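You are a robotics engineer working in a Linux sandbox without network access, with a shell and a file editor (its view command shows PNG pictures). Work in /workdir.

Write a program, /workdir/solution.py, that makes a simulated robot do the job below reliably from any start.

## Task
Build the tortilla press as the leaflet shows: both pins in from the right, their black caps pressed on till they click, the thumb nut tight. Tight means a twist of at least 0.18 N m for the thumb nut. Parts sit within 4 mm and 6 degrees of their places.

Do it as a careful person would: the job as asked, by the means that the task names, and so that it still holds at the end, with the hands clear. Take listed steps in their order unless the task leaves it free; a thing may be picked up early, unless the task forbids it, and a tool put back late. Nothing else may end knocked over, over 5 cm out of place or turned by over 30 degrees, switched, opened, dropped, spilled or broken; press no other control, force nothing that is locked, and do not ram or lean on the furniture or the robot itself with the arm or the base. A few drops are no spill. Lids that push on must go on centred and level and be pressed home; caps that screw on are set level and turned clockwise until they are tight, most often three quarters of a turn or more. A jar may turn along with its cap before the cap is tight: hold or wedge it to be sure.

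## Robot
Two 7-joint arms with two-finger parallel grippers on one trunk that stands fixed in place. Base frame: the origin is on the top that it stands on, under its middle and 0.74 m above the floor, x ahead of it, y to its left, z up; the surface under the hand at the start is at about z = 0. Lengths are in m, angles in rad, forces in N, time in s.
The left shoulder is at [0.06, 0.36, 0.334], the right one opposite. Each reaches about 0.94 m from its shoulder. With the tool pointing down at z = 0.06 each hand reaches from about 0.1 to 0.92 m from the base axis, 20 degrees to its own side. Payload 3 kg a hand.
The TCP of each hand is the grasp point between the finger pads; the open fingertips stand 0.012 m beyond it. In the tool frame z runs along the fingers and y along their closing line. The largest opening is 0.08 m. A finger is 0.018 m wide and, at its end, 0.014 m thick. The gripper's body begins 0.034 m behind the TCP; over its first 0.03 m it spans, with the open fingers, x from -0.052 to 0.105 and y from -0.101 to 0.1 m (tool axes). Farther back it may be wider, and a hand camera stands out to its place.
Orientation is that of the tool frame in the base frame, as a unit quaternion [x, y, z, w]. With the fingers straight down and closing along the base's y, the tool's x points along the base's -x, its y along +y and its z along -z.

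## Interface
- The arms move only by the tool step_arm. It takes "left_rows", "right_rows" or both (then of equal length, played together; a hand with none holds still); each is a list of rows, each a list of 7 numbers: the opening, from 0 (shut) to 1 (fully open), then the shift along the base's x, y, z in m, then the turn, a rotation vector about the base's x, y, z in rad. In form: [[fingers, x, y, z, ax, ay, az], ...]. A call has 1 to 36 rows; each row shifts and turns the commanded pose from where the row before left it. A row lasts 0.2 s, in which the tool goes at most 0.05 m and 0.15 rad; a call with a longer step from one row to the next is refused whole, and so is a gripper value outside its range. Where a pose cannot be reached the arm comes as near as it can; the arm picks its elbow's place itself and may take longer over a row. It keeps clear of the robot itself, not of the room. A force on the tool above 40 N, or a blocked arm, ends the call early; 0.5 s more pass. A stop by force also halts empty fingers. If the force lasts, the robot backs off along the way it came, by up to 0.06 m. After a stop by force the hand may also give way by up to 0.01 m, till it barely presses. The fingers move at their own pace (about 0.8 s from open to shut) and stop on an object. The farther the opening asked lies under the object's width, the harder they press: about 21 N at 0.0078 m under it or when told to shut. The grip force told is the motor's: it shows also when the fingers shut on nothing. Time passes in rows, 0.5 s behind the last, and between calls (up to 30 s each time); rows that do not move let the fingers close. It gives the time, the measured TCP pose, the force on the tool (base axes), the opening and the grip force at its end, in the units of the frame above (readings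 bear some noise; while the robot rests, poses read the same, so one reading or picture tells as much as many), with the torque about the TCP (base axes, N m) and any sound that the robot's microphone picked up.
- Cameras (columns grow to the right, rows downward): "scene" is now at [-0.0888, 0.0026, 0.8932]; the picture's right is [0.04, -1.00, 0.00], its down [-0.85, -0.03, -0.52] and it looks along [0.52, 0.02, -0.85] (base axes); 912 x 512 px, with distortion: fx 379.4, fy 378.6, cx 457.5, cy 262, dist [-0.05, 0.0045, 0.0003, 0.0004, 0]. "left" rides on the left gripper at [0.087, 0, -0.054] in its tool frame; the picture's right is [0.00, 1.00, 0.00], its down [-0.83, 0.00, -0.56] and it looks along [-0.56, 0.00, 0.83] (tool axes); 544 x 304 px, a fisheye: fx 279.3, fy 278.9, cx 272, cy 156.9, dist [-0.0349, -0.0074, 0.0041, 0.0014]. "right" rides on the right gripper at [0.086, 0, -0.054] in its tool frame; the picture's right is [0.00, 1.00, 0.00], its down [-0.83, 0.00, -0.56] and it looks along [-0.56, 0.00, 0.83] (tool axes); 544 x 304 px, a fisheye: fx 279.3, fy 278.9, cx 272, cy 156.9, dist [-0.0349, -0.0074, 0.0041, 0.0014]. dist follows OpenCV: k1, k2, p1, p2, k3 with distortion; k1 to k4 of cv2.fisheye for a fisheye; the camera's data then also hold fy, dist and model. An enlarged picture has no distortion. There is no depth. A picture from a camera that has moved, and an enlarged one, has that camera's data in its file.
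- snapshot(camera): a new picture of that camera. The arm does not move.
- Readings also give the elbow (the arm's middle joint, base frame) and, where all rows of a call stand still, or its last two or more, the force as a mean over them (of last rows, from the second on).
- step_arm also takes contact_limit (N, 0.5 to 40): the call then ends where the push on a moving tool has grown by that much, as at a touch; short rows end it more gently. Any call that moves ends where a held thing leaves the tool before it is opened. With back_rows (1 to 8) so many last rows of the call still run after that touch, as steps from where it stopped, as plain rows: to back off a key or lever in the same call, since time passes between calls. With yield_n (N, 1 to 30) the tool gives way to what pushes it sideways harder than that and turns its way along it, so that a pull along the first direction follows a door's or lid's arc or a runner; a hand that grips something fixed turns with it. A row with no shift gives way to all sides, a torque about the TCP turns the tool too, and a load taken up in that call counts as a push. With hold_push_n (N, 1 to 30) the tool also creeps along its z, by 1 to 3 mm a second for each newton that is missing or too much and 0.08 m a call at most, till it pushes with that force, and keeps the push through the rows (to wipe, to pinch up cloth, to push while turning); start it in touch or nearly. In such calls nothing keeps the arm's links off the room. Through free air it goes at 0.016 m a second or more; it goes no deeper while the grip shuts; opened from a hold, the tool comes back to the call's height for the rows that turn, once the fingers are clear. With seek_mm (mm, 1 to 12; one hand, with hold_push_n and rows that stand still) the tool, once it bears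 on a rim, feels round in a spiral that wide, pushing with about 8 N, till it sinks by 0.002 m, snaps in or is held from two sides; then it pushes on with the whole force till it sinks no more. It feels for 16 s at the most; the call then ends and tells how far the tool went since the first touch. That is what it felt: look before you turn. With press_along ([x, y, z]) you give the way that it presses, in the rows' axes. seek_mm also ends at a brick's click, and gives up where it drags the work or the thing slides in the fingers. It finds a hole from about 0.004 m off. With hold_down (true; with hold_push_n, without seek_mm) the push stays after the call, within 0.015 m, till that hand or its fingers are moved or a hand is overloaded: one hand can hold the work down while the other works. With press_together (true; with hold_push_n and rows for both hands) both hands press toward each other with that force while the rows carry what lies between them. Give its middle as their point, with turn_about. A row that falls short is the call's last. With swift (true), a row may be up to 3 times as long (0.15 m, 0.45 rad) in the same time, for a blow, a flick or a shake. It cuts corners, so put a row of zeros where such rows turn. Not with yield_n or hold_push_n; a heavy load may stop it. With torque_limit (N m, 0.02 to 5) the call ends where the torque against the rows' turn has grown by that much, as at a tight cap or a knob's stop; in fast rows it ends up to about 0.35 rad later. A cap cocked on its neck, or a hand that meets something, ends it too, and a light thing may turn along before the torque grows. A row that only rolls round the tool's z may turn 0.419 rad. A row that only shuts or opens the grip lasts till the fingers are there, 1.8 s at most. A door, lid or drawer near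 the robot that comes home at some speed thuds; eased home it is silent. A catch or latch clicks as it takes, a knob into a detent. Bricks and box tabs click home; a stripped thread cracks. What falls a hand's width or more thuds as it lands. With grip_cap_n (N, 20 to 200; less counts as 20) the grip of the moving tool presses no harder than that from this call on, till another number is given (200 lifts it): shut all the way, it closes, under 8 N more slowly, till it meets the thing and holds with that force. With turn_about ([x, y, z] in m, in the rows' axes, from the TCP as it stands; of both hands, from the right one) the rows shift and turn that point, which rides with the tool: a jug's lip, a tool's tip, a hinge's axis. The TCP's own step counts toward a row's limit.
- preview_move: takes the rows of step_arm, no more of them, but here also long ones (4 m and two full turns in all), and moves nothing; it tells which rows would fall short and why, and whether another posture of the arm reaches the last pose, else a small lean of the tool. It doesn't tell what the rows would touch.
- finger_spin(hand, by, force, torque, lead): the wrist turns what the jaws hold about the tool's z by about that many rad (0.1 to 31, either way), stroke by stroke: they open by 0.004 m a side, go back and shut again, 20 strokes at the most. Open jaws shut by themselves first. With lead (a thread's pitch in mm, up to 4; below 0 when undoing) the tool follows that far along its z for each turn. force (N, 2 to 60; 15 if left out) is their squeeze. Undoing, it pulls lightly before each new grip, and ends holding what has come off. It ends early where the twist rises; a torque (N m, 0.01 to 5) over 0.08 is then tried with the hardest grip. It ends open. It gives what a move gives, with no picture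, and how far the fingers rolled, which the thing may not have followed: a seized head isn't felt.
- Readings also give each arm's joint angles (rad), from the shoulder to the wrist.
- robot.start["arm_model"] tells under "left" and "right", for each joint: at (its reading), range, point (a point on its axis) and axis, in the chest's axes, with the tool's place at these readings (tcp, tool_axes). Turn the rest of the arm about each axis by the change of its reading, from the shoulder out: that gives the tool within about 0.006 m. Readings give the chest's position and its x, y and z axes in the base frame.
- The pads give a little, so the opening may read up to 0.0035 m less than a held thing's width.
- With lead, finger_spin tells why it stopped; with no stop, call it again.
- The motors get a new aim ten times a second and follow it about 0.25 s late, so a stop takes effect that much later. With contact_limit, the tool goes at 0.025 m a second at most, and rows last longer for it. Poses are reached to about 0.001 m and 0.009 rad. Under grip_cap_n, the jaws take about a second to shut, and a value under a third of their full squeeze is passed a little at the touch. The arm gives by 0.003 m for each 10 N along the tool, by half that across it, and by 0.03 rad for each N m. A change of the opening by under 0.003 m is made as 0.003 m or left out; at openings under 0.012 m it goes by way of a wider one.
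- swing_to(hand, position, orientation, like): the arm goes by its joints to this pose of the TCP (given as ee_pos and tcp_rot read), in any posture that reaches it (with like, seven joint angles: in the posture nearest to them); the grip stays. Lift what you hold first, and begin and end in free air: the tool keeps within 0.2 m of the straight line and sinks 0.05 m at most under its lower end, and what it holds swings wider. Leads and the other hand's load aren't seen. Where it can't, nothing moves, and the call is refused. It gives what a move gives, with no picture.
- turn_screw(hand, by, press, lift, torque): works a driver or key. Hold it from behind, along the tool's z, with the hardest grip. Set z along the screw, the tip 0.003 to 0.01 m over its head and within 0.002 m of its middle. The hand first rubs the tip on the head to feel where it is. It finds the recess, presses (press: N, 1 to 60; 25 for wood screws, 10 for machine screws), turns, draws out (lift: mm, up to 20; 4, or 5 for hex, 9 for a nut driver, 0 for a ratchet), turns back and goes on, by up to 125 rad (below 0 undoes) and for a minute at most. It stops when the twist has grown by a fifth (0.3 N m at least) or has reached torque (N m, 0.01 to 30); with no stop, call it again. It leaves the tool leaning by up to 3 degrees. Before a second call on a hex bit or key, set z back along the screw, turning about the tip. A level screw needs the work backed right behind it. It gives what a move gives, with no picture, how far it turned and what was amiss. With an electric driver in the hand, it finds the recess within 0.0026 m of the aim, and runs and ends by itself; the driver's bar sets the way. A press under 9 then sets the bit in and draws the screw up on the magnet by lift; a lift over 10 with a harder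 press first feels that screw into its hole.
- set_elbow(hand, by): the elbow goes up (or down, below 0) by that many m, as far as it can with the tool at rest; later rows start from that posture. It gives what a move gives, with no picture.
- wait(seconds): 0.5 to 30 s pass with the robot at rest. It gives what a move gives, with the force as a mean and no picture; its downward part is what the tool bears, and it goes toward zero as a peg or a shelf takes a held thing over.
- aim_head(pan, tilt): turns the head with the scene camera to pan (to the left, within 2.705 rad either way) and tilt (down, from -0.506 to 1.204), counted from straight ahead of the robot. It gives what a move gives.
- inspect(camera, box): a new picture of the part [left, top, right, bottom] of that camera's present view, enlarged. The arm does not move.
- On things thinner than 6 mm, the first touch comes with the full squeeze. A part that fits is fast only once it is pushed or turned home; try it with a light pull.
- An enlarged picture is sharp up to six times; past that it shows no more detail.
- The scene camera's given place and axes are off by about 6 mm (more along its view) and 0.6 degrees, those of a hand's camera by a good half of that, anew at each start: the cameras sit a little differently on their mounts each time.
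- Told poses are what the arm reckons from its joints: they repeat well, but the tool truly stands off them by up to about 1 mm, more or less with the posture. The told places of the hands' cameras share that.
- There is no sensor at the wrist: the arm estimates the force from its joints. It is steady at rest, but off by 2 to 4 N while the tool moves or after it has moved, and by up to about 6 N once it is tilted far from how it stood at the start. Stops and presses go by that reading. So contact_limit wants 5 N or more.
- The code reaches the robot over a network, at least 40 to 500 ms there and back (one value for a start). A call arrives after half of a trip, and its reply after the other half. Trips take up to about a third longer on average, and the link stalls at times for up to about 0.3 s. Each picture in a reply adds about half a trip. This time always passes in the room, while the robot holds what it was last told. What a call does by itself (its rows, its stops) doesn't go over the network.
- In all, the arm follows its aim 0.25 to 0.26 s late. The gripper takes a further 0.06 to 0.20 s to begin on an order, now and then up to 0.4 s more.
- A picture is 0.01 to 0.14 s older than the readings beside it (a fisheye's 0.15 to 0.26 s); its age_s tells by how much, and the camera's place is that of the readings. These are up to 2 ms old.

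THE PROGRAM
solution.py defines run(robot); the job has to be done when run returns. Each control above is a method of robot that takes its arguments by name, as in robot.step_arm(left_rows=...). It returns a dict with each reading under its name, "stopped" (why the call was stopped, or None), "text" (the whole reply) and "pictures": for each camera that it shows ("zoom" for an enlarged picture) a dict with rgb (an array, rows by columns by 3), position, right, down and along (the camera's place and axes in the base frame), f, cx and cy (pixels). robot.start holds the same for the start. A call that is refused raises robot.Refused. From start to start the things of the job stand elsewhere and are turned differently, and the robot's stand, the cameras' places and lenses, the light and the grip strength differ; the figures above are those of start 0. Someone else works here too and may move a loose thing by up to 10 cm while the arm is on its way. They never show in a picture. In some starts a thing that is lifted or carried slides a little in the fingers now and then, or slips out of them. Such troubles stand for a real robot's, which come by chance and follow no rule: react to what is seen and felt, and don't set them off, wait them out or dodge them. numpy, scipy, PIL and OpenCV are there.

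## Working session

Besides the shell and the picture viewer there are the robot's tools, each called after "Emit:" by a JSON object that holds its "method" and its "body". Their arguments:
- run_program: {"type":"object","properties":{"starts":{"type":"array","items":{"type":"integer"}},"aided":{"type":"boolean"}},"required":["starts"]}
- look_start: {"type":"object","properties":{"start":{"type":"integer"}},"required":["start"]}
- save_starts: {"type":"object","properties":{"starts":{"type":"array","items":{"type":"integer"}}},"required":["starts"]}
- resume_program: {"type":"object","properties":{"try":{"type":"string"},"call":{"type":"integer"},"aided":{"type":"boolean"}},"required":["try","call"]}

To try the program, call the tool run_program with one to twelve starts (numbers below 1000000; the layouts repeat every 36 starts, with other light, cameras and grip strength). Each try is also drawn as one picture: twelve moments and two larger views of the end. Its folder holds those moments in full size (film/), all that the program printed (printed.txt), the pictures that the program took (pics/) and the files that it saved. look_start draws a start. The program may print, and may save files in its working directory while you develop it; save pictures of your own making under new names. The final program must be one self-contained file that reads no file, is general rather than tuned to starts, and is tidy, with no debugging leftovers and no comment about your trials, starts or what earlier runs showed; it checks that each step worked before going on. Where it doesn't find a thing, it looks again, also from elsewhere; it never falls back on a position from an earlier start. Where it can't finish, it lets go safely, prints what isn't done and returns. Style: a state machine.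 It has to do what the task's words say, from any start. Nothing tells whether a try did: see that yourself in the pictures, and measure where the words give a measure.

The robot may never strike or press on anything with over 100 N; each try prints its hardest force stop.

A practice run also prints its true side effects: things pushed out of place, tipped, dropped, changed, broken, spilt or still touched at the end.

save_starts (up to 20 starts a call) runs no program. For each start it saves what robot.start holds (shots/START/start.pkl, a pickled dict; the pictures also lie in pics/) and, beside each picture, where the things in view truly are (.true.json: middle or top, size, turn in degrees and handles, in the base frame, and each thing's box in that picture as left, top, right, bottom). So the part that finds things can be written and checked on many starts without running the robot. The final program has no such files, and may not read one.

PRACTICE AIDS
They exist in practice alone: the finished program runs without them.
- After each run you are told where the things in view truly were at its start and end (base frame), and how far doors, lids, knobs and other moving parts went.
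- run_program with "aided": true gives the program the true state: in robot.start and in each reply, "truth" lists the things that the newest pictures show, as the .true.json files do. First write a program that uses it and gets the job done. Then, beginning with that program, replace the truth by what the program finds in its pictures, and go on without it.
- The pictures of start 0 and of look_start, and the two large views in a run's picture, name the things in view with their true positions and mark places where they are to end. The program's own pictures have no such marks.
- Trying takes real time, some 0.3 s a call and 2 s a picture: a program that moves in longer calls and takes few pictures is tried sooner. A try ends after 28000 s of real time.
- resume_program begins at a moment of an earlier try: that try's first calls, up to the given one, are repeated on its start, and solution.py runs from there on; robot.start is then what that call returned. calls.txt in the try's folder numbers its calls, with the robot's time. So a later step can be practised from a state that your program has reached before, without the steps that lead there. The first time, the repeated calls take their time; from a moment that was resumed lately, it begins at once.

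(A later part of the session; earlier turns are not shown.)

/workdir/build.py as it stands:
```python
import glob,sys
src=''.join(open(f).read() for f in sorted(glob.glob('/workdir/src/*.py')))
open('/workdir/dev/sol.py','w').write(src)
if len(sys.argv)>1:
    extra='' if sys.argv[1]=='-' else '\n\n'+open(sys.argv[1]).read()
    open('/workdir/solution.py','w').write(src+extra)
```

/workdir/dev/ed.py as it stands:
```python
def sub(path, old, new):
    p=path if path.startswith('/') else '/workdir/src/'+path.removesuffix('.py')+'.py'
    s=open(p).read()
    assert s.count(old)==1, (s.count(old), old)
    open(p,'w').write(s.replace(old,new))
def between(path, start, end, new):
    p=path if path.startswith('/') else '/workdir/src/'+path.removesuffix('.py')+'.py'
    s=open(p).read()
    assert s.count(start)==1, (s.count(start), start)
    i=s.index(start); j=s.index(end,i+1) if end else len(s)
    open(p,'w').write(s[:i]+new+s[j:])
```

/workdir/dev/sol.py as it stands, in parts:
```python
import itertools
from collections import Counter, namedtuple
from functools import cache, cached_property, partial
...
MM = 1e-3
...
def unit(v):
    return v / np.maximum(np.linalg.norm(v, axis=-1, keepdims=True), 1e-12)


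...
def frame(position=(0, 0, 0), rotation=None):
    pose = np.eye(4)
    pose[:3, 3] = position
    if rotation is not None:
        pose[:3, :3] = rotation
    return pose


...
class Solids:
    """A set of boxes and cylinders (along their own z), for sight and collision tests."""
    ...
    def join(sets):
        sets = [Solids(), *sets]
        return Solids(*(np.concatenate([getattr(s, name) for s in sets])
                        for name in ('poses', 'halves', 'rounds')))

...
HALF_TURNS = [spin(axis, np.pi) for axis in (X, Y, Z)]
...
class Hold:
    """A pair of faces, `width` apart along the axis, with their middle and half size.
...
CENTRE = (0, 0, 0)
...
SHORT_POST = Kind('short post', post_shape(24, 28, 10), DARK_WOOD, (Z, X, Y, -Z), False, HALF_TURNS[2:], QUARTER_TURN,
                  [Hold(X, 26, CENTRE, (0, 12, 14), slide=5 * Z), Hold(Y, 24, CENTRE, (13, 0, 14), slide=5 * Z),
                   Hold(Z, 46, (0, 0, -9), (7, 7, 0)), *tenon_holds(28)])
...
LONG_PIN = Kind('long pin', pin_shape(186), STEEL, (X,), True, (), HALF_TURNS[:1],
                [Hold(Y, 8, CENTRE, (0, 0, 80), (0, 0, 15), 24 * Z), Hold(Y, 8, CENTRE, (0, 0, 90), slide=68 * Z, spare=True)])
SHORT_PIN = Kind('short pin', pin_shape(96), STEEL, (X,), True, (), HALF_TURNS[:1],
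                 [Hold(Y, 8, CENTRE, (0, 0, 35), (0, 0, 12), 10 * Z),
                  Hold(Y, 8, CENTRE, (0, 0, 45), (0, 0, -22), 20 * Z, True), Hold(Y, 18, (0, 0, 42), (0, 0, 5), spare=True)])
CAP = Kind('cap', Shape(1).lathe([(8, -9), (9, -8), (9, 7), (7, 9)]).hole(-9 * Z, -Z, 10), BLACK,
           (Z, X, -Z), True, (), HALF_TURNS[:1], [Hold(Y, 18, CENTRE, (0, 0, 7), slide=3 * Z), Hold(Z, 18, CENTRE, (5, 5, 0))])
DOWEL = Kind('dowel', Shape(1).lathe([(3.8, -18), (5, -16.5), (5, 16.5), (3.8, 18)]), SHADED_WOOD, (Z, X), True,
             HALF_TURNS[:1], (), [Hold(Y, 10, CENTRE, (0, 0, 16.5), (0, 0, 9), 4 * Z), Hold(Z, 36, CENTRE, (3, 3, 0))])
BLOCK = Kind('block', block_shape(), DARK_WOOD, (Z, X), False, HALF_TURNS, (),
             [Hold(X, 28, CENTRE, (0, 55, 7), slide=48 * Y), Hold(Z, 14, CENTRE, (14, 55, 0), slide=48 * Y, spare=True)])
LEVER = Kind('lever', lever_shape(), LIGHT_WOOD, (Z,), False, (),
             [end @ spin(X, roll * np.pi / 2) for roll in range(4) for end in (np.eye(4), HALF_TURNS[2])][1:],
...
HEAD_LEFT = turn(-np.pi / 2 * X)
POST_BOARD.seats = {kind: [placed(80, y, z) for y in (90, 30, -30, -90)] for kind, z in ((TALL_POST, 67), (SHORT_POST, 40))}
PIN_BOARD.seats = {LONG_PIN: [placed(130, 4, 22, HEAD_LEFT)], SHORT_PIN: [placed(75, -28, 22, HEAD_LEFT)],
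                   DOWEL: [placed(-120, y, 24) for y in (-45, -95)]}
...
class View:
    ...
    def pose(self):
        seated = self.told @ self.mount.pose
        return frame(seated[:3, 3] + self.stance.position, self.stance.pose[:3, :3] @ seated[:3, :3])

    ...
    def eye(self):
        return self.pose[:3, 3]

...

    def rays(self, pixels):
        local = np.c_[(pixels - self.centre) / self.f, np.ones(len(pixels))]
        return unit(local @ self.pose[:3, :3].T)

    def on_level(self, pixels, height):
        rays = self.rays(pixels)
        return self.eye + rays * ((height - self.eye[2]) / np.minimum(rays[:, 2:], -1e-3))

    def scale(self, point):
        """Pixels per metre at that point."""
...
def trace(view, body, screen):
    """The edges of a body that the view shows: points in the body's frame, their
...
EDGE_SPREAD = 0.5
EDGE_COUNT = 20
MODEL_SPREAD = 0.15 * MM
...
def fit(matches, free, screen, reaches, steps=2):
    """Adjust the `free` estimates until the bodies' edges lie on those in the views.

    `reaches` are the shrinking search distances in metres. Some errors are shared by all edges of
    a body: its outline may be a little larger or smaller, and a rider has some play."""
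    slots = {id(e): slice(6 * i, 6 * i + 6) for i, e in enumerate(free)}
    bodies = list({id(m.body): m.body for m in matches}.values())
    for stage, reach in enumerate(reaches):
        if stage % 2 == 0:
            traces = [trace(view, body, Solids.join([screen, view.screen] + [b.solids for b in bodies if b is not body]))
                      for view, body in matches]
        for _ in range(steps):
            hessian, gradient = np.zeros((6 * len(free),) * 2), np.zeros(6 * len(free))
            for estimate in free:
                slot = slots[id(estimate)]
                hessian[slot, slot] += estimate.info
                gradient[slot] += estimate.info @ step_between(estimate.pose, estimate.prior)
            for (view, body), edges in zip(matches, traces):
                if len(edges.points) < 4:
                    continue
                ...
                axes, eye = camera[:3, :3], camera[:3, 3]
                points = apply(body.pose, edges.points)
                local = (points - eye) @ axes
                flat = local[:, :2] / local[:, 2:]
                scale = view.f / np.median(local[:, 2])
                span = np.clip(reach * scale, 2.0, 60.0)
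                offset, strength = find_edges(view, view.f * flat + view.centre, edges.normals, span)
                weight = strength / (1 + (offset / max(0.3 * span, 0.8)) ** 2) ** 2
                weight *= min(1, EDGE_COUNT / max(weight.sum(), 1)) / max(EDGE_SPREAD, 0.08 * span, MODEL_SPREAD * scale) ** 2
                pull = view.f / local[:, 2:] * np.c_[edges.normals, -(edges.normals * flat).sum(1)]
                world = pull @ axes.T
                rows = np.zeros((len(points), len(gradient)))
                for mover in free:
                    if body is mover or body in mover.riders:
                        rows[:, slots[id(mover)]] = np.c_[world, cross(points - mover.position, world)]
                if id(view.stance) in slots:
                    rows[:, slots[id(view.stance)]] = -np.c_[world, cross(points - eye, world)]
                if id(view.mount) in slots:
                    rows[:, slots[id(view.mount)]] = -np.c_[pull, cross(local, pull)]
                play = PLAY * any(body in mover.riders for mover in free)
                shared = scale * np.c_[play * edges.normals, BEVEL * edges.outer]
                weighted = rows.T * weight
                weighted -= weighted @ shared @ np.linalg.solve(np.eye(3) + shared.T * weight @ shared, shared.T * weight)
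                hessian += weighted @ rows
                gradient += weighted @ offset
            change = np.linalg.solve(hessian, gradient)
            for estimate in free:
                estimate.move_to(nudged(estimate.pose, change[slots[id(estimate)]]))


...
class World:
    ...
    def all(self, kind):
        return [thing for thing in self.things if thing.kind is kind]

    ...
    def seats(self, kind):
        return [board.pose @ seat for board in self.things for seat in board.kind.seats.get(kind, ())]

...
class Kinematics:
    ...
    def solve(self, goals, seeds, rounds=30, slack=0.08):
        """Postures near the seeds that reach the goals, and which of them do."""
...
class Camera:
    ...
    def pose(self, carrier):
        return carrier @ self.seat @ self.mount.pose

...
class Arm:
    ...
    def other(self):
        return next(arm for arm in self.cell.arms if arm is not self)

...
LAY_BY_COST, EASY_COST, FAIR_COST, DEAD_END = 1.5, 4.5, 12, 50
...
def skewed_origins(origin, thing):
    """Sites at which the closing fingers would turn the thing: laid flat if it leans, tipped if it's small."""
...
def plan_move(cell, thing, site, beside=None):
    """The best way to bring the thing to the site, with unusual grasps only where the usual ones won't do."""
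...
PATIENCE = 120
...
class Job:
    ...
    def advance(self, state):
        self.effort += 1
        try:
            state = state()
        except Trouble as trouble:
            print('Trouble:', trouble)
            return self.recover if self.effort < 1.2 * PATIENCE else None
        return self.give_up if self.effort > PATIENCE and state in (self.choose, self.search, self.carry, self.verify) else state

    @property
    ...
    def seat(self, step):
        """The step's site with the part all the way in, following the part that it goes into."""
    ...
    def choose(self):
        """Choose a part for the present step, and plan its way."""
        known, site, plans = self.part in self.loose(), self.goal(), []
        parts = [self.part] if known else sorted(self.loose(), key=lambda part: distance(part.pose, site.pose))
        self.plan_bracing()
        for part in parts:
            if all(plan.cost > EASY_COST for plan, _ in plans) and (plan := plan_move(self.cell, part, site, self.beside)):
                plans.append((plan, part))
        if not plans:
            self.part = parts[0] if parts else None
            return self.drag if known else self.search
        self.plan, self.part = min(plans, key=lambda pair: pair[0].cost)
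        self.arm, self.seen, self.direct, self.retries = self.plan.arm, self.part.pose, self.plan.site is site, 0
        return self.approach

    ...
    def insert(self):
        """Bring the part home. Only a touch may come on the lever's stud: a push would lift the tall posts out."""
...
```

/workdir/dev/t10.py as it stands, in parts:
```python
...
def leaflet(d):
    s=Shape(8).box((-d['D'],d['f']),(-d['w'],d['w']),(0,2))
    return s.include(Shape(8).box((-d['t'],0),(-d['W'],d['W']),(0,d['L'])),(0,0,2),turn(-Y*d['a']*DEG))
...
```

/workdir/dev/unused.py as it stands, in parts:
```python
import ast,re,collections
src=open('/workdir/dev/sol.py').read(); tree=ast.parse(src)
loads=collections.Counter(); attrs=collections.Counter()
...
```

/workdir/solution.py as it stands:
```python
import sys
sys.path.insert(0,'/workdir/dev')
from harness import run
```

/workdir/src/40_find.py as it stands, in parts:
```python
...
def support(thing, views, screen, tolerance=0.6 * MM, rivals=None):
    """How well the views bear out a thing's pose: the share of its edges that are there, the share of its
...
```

```bash
cd /workdir && sed -n 30,45p src/35_world.py; sed -n 425,440p src/40_find.py; sed -n 315,330p src/70_grasps.py; sed -n 395,422p src/70_grasps.py; sed -n 58,76p src/80_survey.py; grep -n "on_level" dev/*.py | grep -v sol.py | head -3
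```

```text
    def masks(self, kind):
        """The parts at which no such thing is looked for. Only after a fall may it lie on the plate or the press."""
        return [thing for thing in self.things if thing.kind.holds and not (
            self.surveyed and (thing.kind is PLATE or thing in self.press and thing.kind.tone != kind.tone))]

    def distrust(self, thing):
        """A demerit for a thing at a place where it was missed before, or at a socket that is made for others,
        and for the lever standing on its stud."""
        sockets = [seat[:2, 3] for kind in (SHORT_POST, DOWEL) if not self.seats(thing.kind) for seat in self.seats(kind)]
        return 0.12 * (sum(np.linalg.norm(miss - thing.position) < 10 * MM for miss in self.misses)
                       + sum(np.linalg.norm(socket - thing.position[:2]) < 8 * MM for socket in sockets)
                       + (thing.kind is LEVER and thing.pose[2, 2] < -0.5))

    @property
    def base(self):
        return self.rated(thing)

    def rated(self, thing):
        world, kind = self.world, thing.kind
        screen = world.screen() if kind.holds else world.solids()
        rivals = [other for other in world.things if other.solids.distances(thing.position[None]).min() < 0.06]
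        views = choose_views(self.views, thing, screen)
        edges, colour, worth = support(thing, views, screen, max(MM, 0.009 * kind.radius), rivals if kind is DOWEL else None)
        thing.score = edges * min(1, 0.5 + colour) * min(1, 0.6 + 0.25 * worth) + head_bonus(thing, views, screen)
        if kind.holds:
            seated = any(np.linalg.norm(seat[:3, 3] - thing.position) < 4 * MM for seat in world.seats(kind))
            thing.score += 0.22 * seated - world.distrust(thing)
            thing.score *= clash(thing, world.solids()) <= (0.55 if seated else 0)
        return thing

    def polished(self, thing):
    """Ways to set the shut fingertips on top of a thing, as tool poses with their demerits and families:
    upright near its middle, or else leaning along the way, anywhere."""
    skin = apply(thing.pose, thing.shape.skin[:, 0])
    long_axis = thing.pose[:3, :3] @ thing.kind.axis * thing.kind.radius
    shifts = [way * aside * MM for aside in (0, 4, 7)] + [long_axis * share for share in (-0.8, -0.5, 0.5, 0.8) if lean]
    tips = np.concatenate([apply(finger, FINGER.hulls[0]) for finger in finger_poses(0)])
    for (number, shift), yaw in itertools.product(enumerate(shifts), range(0, 360, 15)):
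        spot, rotation = thing.position + shift, turn(np.cross(Z, way) * lean) @ turn(Z * yaw * DEG) @ turn(Y * np.pi)
        spot[2] = skin[np.linalg.norm((skin - spot)[:, :2], axis=1) < 12 * MM, 2].max(initial=0)
        turned = tips @ rotation.T
        yield frame(spot - turned[turned[:, 2] < turned[:, 2].min() + 2 * MM].mean(0), rotation), number / 2, (yaw, number)


def plan_drag(cell, thing):
    """How shut fingertips, set on top of a thing, can draw it out of a tight spot; None if there's no way."""
    pose, skin = thing.kind.levelled(thing.pose), apply(thing.pose, thing.shape.skin[:, 0])

    stops = [Access(cell, thing, lay_by, grasps) for lay_by in lay_bys(cell.world, thing, thing.kind.rests)]
    found = 0
    for stop in sorted(stops, key=hope):
        if found > 3 or hope(stop) + LAY_BY_COST >= (best.cost if best else np.inf):
            break
        first = plan_transfer(start, stop)
        second = first and plan_transfer(stop, end)
        if first:
            cost = max(first.cost, second.cost) + 0.3 * min(first.cost, second.cost) if second else first.cost + DEAD_END
            plan = first._replace(cost=cost + LAY_BY_COST)
            best, found = min(best or plan, plan, key=lambda p: p.cost), found + bool(second)
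    return best


def plan_move(cell, thing, site, beside=None):
    """The best way to bring the thing to the site, with unusual grasps only where the usual ones won't do."""
    if on_its_side(thing.kind, thing.pose):
        return plan_righting(cell, thing)
    origin, usual, best = origin_of(cell.world, thing), tuple(hold for hold in thing.kind.holds if not hold.spare), None
    options = [(origin, usual), (origin, thing.kind.holds), *((skewed, usual) for skewed in skewed_origins(origin, thing))]
    for start, holds in options:
        if best and best.cost < FAIR_COST:
            break
        if plan := plan_from(cell, thing, start, site, beside, holds):
            plan = plan._replace(cost=plan.cost + 4 * start.askew)
            best = min(best or plan, plan, key=lambda p: p.cost)
    return best
    for arm in cell.arms:
        for (x, y), heading, range_ in OVERVIEWS:
            spot = np.array([x, base.position[1] + y * arm.side, 0.13])
            if not arm.stand_to_see(spot, range_, heading * arm.side, 20 * DEG):
                continue
            stance = standpoint()
            view = arm.look(patch(base.position, (0.14, 0.1), [0.032]), stance)
            seen = sight_base([view], *region(base.position, 0.04))
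            if seen:
                sightings.append((view, seen.pose))
            middles = [np.array([x, base.position[1] + y * arm.side, 0]) for x in (0.27, 0.46, 0.66) for y in (0.19, 0.39)]
            tiles += [arm.look(patch(middle, (0.115, 0.115)), stance) for middle in middles]
        arm.park()
    if len({id(view.mount) for view, _ in sightings}) < len(cell.arms):
        raise Trouble('a hand camera does not see the press base')
    views += [view for view, _ in sightings]
    calibrate(views, [base], [2, 2, 1.5, 1], sightings)
    take_white(views, base)
    views += tiles
```

```bash
cd /workdir && cat > /tmp/e1.py <<'EOF'
import sys
sys.path.insert(0,'/workdir/dev')
from ed import *
sub('10_geometry','import itertools\n','''"""Build the tortilla press of the leaflet.

Every part has a geometric model. The parts are found, and their poses refined, by laying the models' edges on those
in the pictures of the three cameras. Grasps, regrasps and ways are planned against the same models. The state machine
`Job` takes the leaflet's steps in order, checks each by sight and by feel, and looks again when something is amiss.
"""
import itertools
''')
sub('30_fit','''    def on_level(self, pixels, height):
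        rays = self.rays(pixels)
        return self.eye + rays * ((height - self.eye[2]) / np.minimum(rays[:, 2:], -1e-3))

''','')
sub('20_parts','''[Hold(Y, 8, CENTRE, (0, 0, 80), (0, 0, 15), 24 * Z), Hold(Y, 8, CENTRE, (0, 0, 90), slide=68 * Z, spare=True)])''',
'''[Hold(Y, 8, CENTRE, (0, 0, 80), (0, 0, 15), 24 * Z),
                 Hold(Y, 8, CENTRE, (0, 0, 90), slide=68 * Z, spare=True)])''')
sub('20_parts','''(0, 0, -22), 20 * Z, True), Hold(Y, 18, (0, 0, 42), (0, 0, 5), spare=True)])''',
'''(0, 0, -22), 20 * Z, True),
                  Hold(Y, 18, (0, 0, 42), (0, 0, 5), spare=True)])''')
sub('20_parts','''(Z, X, -Z), True, (), HALF_TURNS[:1], [Hold(Y, 18,''','''(Z, X, -Z), True, (), HALF_TURNS[:1],
           [Hold(Y, 18,''')
sub('20_parts','''slide=48 * Y), Hold(Z, 14,''','''slide=48 * Y),
              Hold(Z, 14,''')
sub('20_parts','''for y in (90, 30, -30, -90)] for kind, z in''','''for y in (90, 30, -30, -90)]
                    for kind, z in''')
sub('30_fit','''            traces = [trace(view, body, Solids.join([screen, view.screen] + [b.solids for b in bodies if b is not body]))
                      for view, body in matches]
''','''            traces = [trace(view, body, Solids.join([screen, view.screen, *others])) for view, body in matches
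                      for others in [[other.solids for other in bodies if other is not body]]]
''')
sub('30_fit','''                weight *= min(1, EDGE_COUNT / max(weight.sum(), 1)) / max(EDGE_SPREAD, 0.08 * span, MODEL_SPREAD * scale) ** 2
''','''                spread = max(EDGE_SPREAD, 0.08 * span, MODEL_SPREAD * scale)
                weight *= min(1, EDGE_COUNT / max(weight.sum(), 1)) / spread ** 2
''')
sub('30_fit','''                weighted -= weighted @ shared @ np.linalg.solve(np.eye(3) + shared.T * weight @ shared, shared.T * weight)
''','''                explained = np.linalg.solve(np.eye(3) + shared.T * weight @ shared, shared.T * weight)
                weighted -= weighted @ shared @ explained
''')
sub('35_world','''        sockets = [seat[:2, 3] for kind in (SHORT_POST, DOWEL) if not self.seats(thing.kind) for seat in self.seats(kind)]
''','''        pegs = () if self.seats(thing.kind) else (SHORT_POST, DOWEL)
        sockets = [seat[:2, 3] for kind in pegs for seat in self.seats(kind)]
''')
sub('40_find','''        edges, colour, worth = support(thing, views, screen, max(MM, 0.009 * kind.radius), rivals if kind is DOWEL else None)
''','''        slack = max(MM, 0.009 * kind.radius)
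        edges, colour, worth = support(thing, views, screen, slack, rivals if kind is DOWEL else None)
''')
sub('70_grasps','''        yield frame(spot - turned[turned[:, 2] < turned[:, 2].min() + 2 * MM].mean(0), rotation), number / 2, (yaw, number)
''','''        lowest = turned[turned[:, 2] < turned[:, 2].min() + 2 * MM].mean(0)
        yield frame(spot - lowest, rotation), number / 2, (yaw, number)
''')
sub('70_grasps','''            cost = max(first.cost, second.cost) + 0.3 * min(first.cost, second.cost) if second else first.cost + DEAD_END
''','''            costs = (first.cost, second.cost) if second else (first.cost + DEAD_END, 0)
            cost = max(costs) + 0.3 * min(costs)
''')
sub('70_grasps','''    options = [(origin, usual), (origin, thing.kind.holds), *((skewed, usual) for skewed in skewed_origins(origin, thing))]
''','''    options = [(origin, usual), (origin, thing.kind.holds)]
    options += [(skewed, usual) for skewed in skewed_origins(origin, thing)]
''')
sub('80_survey','''y * arm.side, 0]) for x in (0.27, 0.46, 0.66) for y in (0.19, 0.39)]
''','''y * arm.side, 0])
                       for x in (0.27, 0.46, 0.66) for y in (0.19, 0.39)]
''')
sub('90_job','''        return self.give_up if self.effort > PATIENCE and state in (self.choose, self.search, self.carry, self.verify) else state
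''','''        spent = self.effort > PATIENCE and state in (self.choose, self.search, self.carry, self.verify)
        return self.give_up if spent else state
''')
sub('90_job','''            if all(plan.cost > EASY_COST for plan, _ in plans) and (plan := plan_move(self.cell, part, site, self.beside)):
                plans.append((plan, part))
''','''            if any(plan.cost <= EASY_COST for plan, _ in plans):
                break
            if plan := plan_move(self.cell, part, site, self.beside):
                plans.append((plan, part))
''')
EOF
python3 /tmp/e1.py; awk 'length>120 {print FILENAME": "FNR": "$0}' src/*.py; grep -n "def support" -A3 src/*.py; grep -n "slack" src/40_find.py | head; python3 build.py; python3 dev/unused.py; cat dev/cfg.json; cat cfg.py
```

```text
src/40_find.py:95:def support(thing, views, screen, tolerance=0.6 * MM, rivals=None):
src/40_find.py-96-    """How well the views bear out a thing's pose: the share of its edges that are there, the share of its
src/40_find.py-97-    body that has its colour, and from how many standpoints it is wholly seen."""
src/40_find.py-98-    edges, colours, shares = [], [], Counter()
432:        slack = max(MM, 0.009 * kind.radius)
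433:        edges, colour, worth = support(thing, views, screen, slack, rivals if kind is DOWEL else None)
method View rays
undefined set()
{"keep": "1", "86.mid": "10,5", "87.mid": "10,11", "88.mid": "9,10", "89.mid": "5,11", "90.mid": "10,14", "91.mid": "4,13", "92.mid": "0,2,6", "93.mid": "7,12,9"}import sys,json,subprocess
subprocess.run(['python3','/workdir/build.py'])
c={}
for a in sys.argv[1:]:
    k,v=a.split('=',1); c[k]=v.split(',') if k=='stop' else v
if 'ck' in c:
    import glob; r,n=c['ck'].split('/')[:2]; f=sorted(glob.glob(f'/workdir/runs/{r}*/ck/{int(n):04}_{c.pop("at","")}*'),key=lambda f:__import__('os').path.getmtime(f)); c['ck']=f[0]; print(f)
json.dump(c,open('/workdir/dev/cfg.json','w'))
open('/workdir/solution.py','w').write("import sys\nsys.path.insert(0,'/workdir/dev')\nfrom harness import run\n")
```

```bash
cd /workdir && grep -n "rays" src/*.py dev/harness.py | head; cat > /tmp/e2.py <<'EOF'
import sys
sys.path.insert(0,'/workdir/dev')
from ed import *
sub('30_fit','''    def rays(self, pixels):
        local = np.c_[(pixels - self.centre) / self.f, np.ones(len(pixels))]
        return unit(local @ self.pose[:3, :3].T)

''','')
EOF
python3 /tmp/e2.py; python3 build.py; python3 dev/unused.py; python3 -m pyflakes dev/sol.py 2>&1 | head; cat dev/harness.py | head -150
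```

```text
src/10_geometry.py:229:        parts = np.broadcast_arrays(np.asarray(points) * MM, tangents, first, second)
src/10_geometry.py:233:        parts = np.broadcast_arrays(np.asarray(points) * MM, normals)
src/30_fit.py:67:    def rays(self, pixels):
src/85_sight.py:22:        points = np.stack(np.broadcast_arrays(radii * np.cos(angles), radii * np.sin(angles), heights), -1)
undefined set()
python3.13: No module named pyflakes
"""Development wrapper: logs calls and fits, saves checkpoints. solution.py: from harness import run"""
import sys, os, json, pickle, time, traceback, glob
sys.path.insert(0,'/workdir/dev')
import sol; from sol import *
from dv import overlay
np.set_printoptions(precision=2,suppress=True,linewidth=200)
CFG=json.load(open('/workdir/dev/cfg.json'))
ME=os.getcwd().split('start')[-1]+'.'; CFG.update({k[len(ME):]:v for k,v in CFG.items() if k.startswith(ME)})
LOG=None; T0=time.time()
def log(*a):
    if LOG: print(*a,file=LOG,flush=True)
    else: print(*a)
def mm(v): return (np.asarray(v)*1000).round(1)
def show(d): return f'{mm(d[:3])} {(np.asarray(d[3:])/DEG).round(1)}'
class Proxy:
    def __init__(s,robot,n=0): s.robot,s.n,s.start,s.Refused=robot,n,robot.start,robot.Refused
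    def __getattr__(s,name):
        def call(**k):
            s.n+=1
            try: r=getattr(s.robot,name)(**k)
            except s.Refused as e: log(f'  #{s.n} {name} REFUSED {e}'); raise
            if CFG.get('truth') and name=='inspect':
                for x in r.get('truth',[]):
                    if CFG['truth'] in x['name']: log('   TRUTH',{k:v for k,v in x.items() if k in('name','centre','yaw','tilt')})
            if name!='inspect':
                o={a:b for a,b in k.items() if not a.endswith('rows') and a not in('like','orientation','position','hand')}
                for h in('left','right'):
                    if k.get('hand')==h or h+'_rows' in k:
                        rows=np.array(k.get(h+'_rows',[[0]*7])); m=f"{len(rows)}r {mm(rows[:,1:4].sum(0))}" if h+'_rows' in k else name
                        log(f"  #{s.n} t{r['t']:.0f} {h[0]} {m} {o or ''} -> {mm(r[h+'_ee_pos'])} F{np.round(r[h+'_ft_force'],1)} w{r[h+'_gripper_width']*1000:.1f}"+(f" G{r[h+'_grasp_force']:.0f}" if r[h+'_grasp_force']>3 else ''),'STOP' if r['stopped'] else '')
                odd=[l for l in r['text'].split('\n') if l.strip() and not l.startswith(('left_','right_','t:','chest','head')) and 'joints allow' not in l and not l.startswith('stops so far')]
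                if odd: log('     ',' | '.join(odd).replace("; the commanded pose now lies on the row's line, as far along as the tool got",'').replace('the force on the tool changed by as much as was asked','touch')[:500])
            return r
        return call
KNOWN={'stopped','text','t','pictures','truth','chest position','chest axes','head pan, tilt'}
GLOB={id(v):k for k,v in vars(sol).items() if isinstance(v,Kind)}; GLOB.update({id(v.shape):k+'.shape' for k,v in vars(sol).items() if isinstance(v,Kind)})
class P(pickle.Pickler):
    def persistent_id(s,o): return 'robot' if isinstance(o,Proxy) else GLOB.get(id(o))
class U(pickle.Unpickler):
    robot=None
    def persistent_load(s,k): return s.robot if k=='robot' else eval(k,vars(sol))
def load(path,robot=None):
    u=U(open(path,'rb')); u.robot=robot; return u.load()
def save(obj,path): P(open(path,'wb')).dump(obj)
ROBOT=None; N=[0]
def picture(tag,view,bodies,screen):
    N[0]+=1; os.makedirs('ov',exist_ok=True)
    cv2.imwrite(f'ov/{ROBOT.n if ROBOT else 0:04}_{tag}.jpg',overlay(view,bodies,screen)[...,::-1])
def wrap():
    r0,s0,g0,c0,p0=sol.resight,sol.sight_load,sol.register,sol.confirm,sol.plan_move
    def keep(tag,*a):
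        if CFG.get('keep'): os.makedirs('fits',exist_ok=True); save(a,f'fits/{ROBOT.n:04}_{tag}.pkl')
    def resight(world,thing,views):
        keep('see',world,thing,views); b=thing.pose; ok=r0(world,thing,views)
        log(f'   resight {thing.kind.name} {ok} {thing.score:.2f} d',show(step_between(b,thing.pose)),'at',mm(thing.position),thing.pose[:3,2].round(2)); picture('see',views[-1],[thing],world.solids(thing)); return ok
    def sight_load(arm,view):
        keep('load',arm,view); b=arm.load.grasp; ok=s0(arm,view); t=arm.load.thing
        log(f'   load {ok} {t.score:.2f} d',show(step_between(b,arm.load.grasp))); picture('load',view,[t],arm.cell.world.solids(t)); return ok
    def register(world,views,head,arm=None):
        keep('reg',world,views,head,arm); b=world.base.pose; s=g0(world,views,head,arm)
        sh=lambda v:'%.0f/%.0f'%tuple(np.sum([edges_found(t,v,world.solids(t),.8*MM) for t in world.press],0))
        log(f'   register {s:.2f} {views and sh(views[-1])} {sh(head)} d',show(step_between(b,world.base.pose)),'at',mm(world.base.position),'head',mm(head.stance.position))
        for v,t in(((views or [head])[-1],'reg'),(head,'head')): picture(t,v,world.press,Solids.join([v.screen,world.solids(*world.press)]))
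        return s
    b0=sol.Job.confirm_built
    def confirm_built(job,name,views):
        keep('conf',job,name,views); s=b0(job,name,views); t=job.built.get(name,job.part); screen=job.world.solids(t); nom=job.world.base.pose@STEPS_BY_NAME[name].seat
        log(f'   confirm {name} {s:.2f}',*['%.2f/%.2f/%.1f'%support(t,[v],screen) for v in views[-2:]],'off',show(step_between(t.kind.matched(nom,t.pose),t.pose))); picture('conf',views[-2:][0],[t],screen)
        return s
    sol.Job.confirm_built=confirm_built
    def plan_move(cell,thing,site,*a):
        t=time.time(); p=p0(cell,thing,site,*a); tilt=lambda v:int(np.degrees(np.arccos(np.clip(-v.tool[2,2],-1,1)))+.5)
        log(f'   plan {thing.kind.name} {mm(thing.position)} {time.time()-t:.0f}s',p and f'{p.arm.name} {p.cost:.1f} g {p.grasp.cost:.1f} {p.grasp.family} pick {p.pick.cost:.1f}/{tilt(p.pick)} place {p.place.cost:.1f}/{tilt(p.place)} {"askew" if p.origin.askew else ""} {"" if p.site is site else mm(p.site.pose[:3,3])}'); return p
    go0=sol.Job.go_over; todo=[int(x) for x in CFG.get('mid','').split(',') if x]; rnd=np.random.default_rng(int(ME[:-1]) if ME[:-1].isdigit() else 0)
    def go_over(job,site,place):
        if len(job.built) in todo:
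            todo.remove(len(job.built)); a=job.arm; stops=[a.posture]+a.route(place.loaded,[]); k=rnd.integers(len(stops)-1); f=rnd.uniform(0.1,0.95)
            for q in stops[1:k+1]+[stops[k]+f*(stops[k+1]-stops[k])]: a.swing(q,a.model.poses(q)[0])
            log('INJECT drop',job.step.name,mm(job.part.position)); a.grip(a.width+12*MM); a.grip(0); job.effort=max(job.effort-15,0); raise Trouble('injected '+job.step.name)
        go0(job,site,place)
    sol.Job.go_over=go_over
    st0=sol.Job.stroke
    def stroke(job,*a):
        t=st0(job,*a); log(f'   TWIST {t:.2f}'); return t
    sol.Job.stroke=stroke
    sol.resight,sol.sight_load,sol.register,sol.plan_move=resight,sight_load,register,plan_move
    f0=sol.Search.find
    def find(self,kinds,*a):
        n=len(self.world.things); t=time.time(); m=f0(self,kinds,*a)
        if len(kinds)<4: keep('find',self.world,self.views,self.low,self.high,kinds,n)
        log(f'   find {time.time()-t:.0f}s',' | '.join(f'{t.kind.name} {t.score:.2f} {(t.position*1000).round().astype(int)}' for t in self.world.things[n:]),'MISSING' if m else '',[k.name for k in m] or '',*(['leads',*[f'{t.kind.name} {t.score:.2f} {(t.position*1000).round().astype(int)}' for t in sorted(self.leads,key=lambda t:-t.score)[:3]]] if m else []))
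        if len(kinds)<4 and kinds[0].holds: [picture(f'find{i}',v,self.world.things[n:],Solids()) for i,v in enumerate(self.views[-3:])]
        return m
    sol.Search.find=find
sol.Load.__new__.__defaults__=(Z,); sol.World.surveyed=True
def upgrade(job):
    for a in job.cell.arms:
        a.__dict__.setdefault('exits',[]); a.model.middle=(a.model.low+a.model.high)/2
        m=a.model; inward=m.axes[5]*-np.sign(m.axes[5,1]*m.points[0,1]); off=(m.centres[9:14]-m.points[5])@inward; m.centres[9:14]+=(abs(off)-off)[:,None]*inward
        if not hasattr(a.model,'keep_out'): a.model.keep_out=a.model.column.grown(25*MM)
    for k,v in dict(sounds='',random=np.random.default_rng(0),shunned=[],searched=[],keep_out=Solids.join([a.model.keep_out for a in job.cell.arms])).items(): job.cell.__dict__.setdefault(k,v)
    job.world.__dict__.setdefault('misses',[])
    for k,v in dict(seen=job.plan and job.plan.origin.pose,beside=None,wrench=None,risked=None,effort=0,retries=0,surveyed=True,placed=False,secured=False,arm=job.plan.arm if job.plan else job.cell.right).items(): job.__dict__.setdefault(k,v)
def inject(job,name,done):
    """drop=state:step,step.. opens the fingers once there (dev only)"""
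    for item in CFG.get('drop','').split(';'):
        if item:
            st,steps=item.split(':'); n=len(job.built)
            if st==name and n not in done and (steps=='all' or str(n) in steps.split(',')):
                done.add(n); a=job.arm; log('INJECT drop',job.step.name,mm(job.part.position)); a.grip(a.width+12*MM); a.grip(0); return job.recover
def run(robot):
    global LOG,ROBOT
    LOG=open('log.txt','w'); wrap(); ROBOT=robot=Proxy(robot); os.makedirs('ck',exist_ok=True)
    nt=[0]
    def pr(*a): log('PRINT',*a); print(*a); nt[0]+=not ' '.join(map(str,a)).startswith(('twists','Another','Trouble: inj'))
    sol.print=pr
    if 'arm_model' not in robot.start or robot.start['t']>0:
        robot.n=int(os.path.basename(CFG['ck']).split('_')[0]); job,name=load(CFG['ck'],robot); upgrade(job); state=getattr(job,CFG.get('state') or name)
    else: job=Job(robot); state=job.survey_table
    done=set()
    try:
        if CFG.get('exp'):
            g=dict(globals(),job=job,robot=robot); exec(open(CFG['exp']).read(),g); return
        while state:
            name=state.__name__; st=STEPS[len(job.built)].name if len(job.built)<len(STEPS) else 'end'
            log(f'== #{robot.n} {name} [{st}] real {time.time()-T0:.0f} cpu {time.process_time():.0f}')
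            save((job,name),f'ck/{robot.n:04}_{name}.pkl')
            if CFG.get('stop')==[st,name] or os.path.exists('halt') or os.path.exists('/workdir/halt'): break
            state=inject(job,name,done) or job.advance(state)
            if nt[0]>int(CFG.get('maxt',99)): break
    except Exception:
        log(traceback.format_exc()); print(traceback.format_exc()[-300:])
    log(f'== #{robot.n} end built {len(job.built)} real {time.time()-T0:.0f} cpu {time.process_time():.0f}'); print('built',len(job.built))
```

```bash
cd /workdir && python3 cfg.py keep=1 && cat dev/cfg.json && rm -f halt && cp -r src src_048 && df -h /workdir | tail -1
```

```text
{"keep": "1"}/dev/vda        252G   34G   48G  42% /
```

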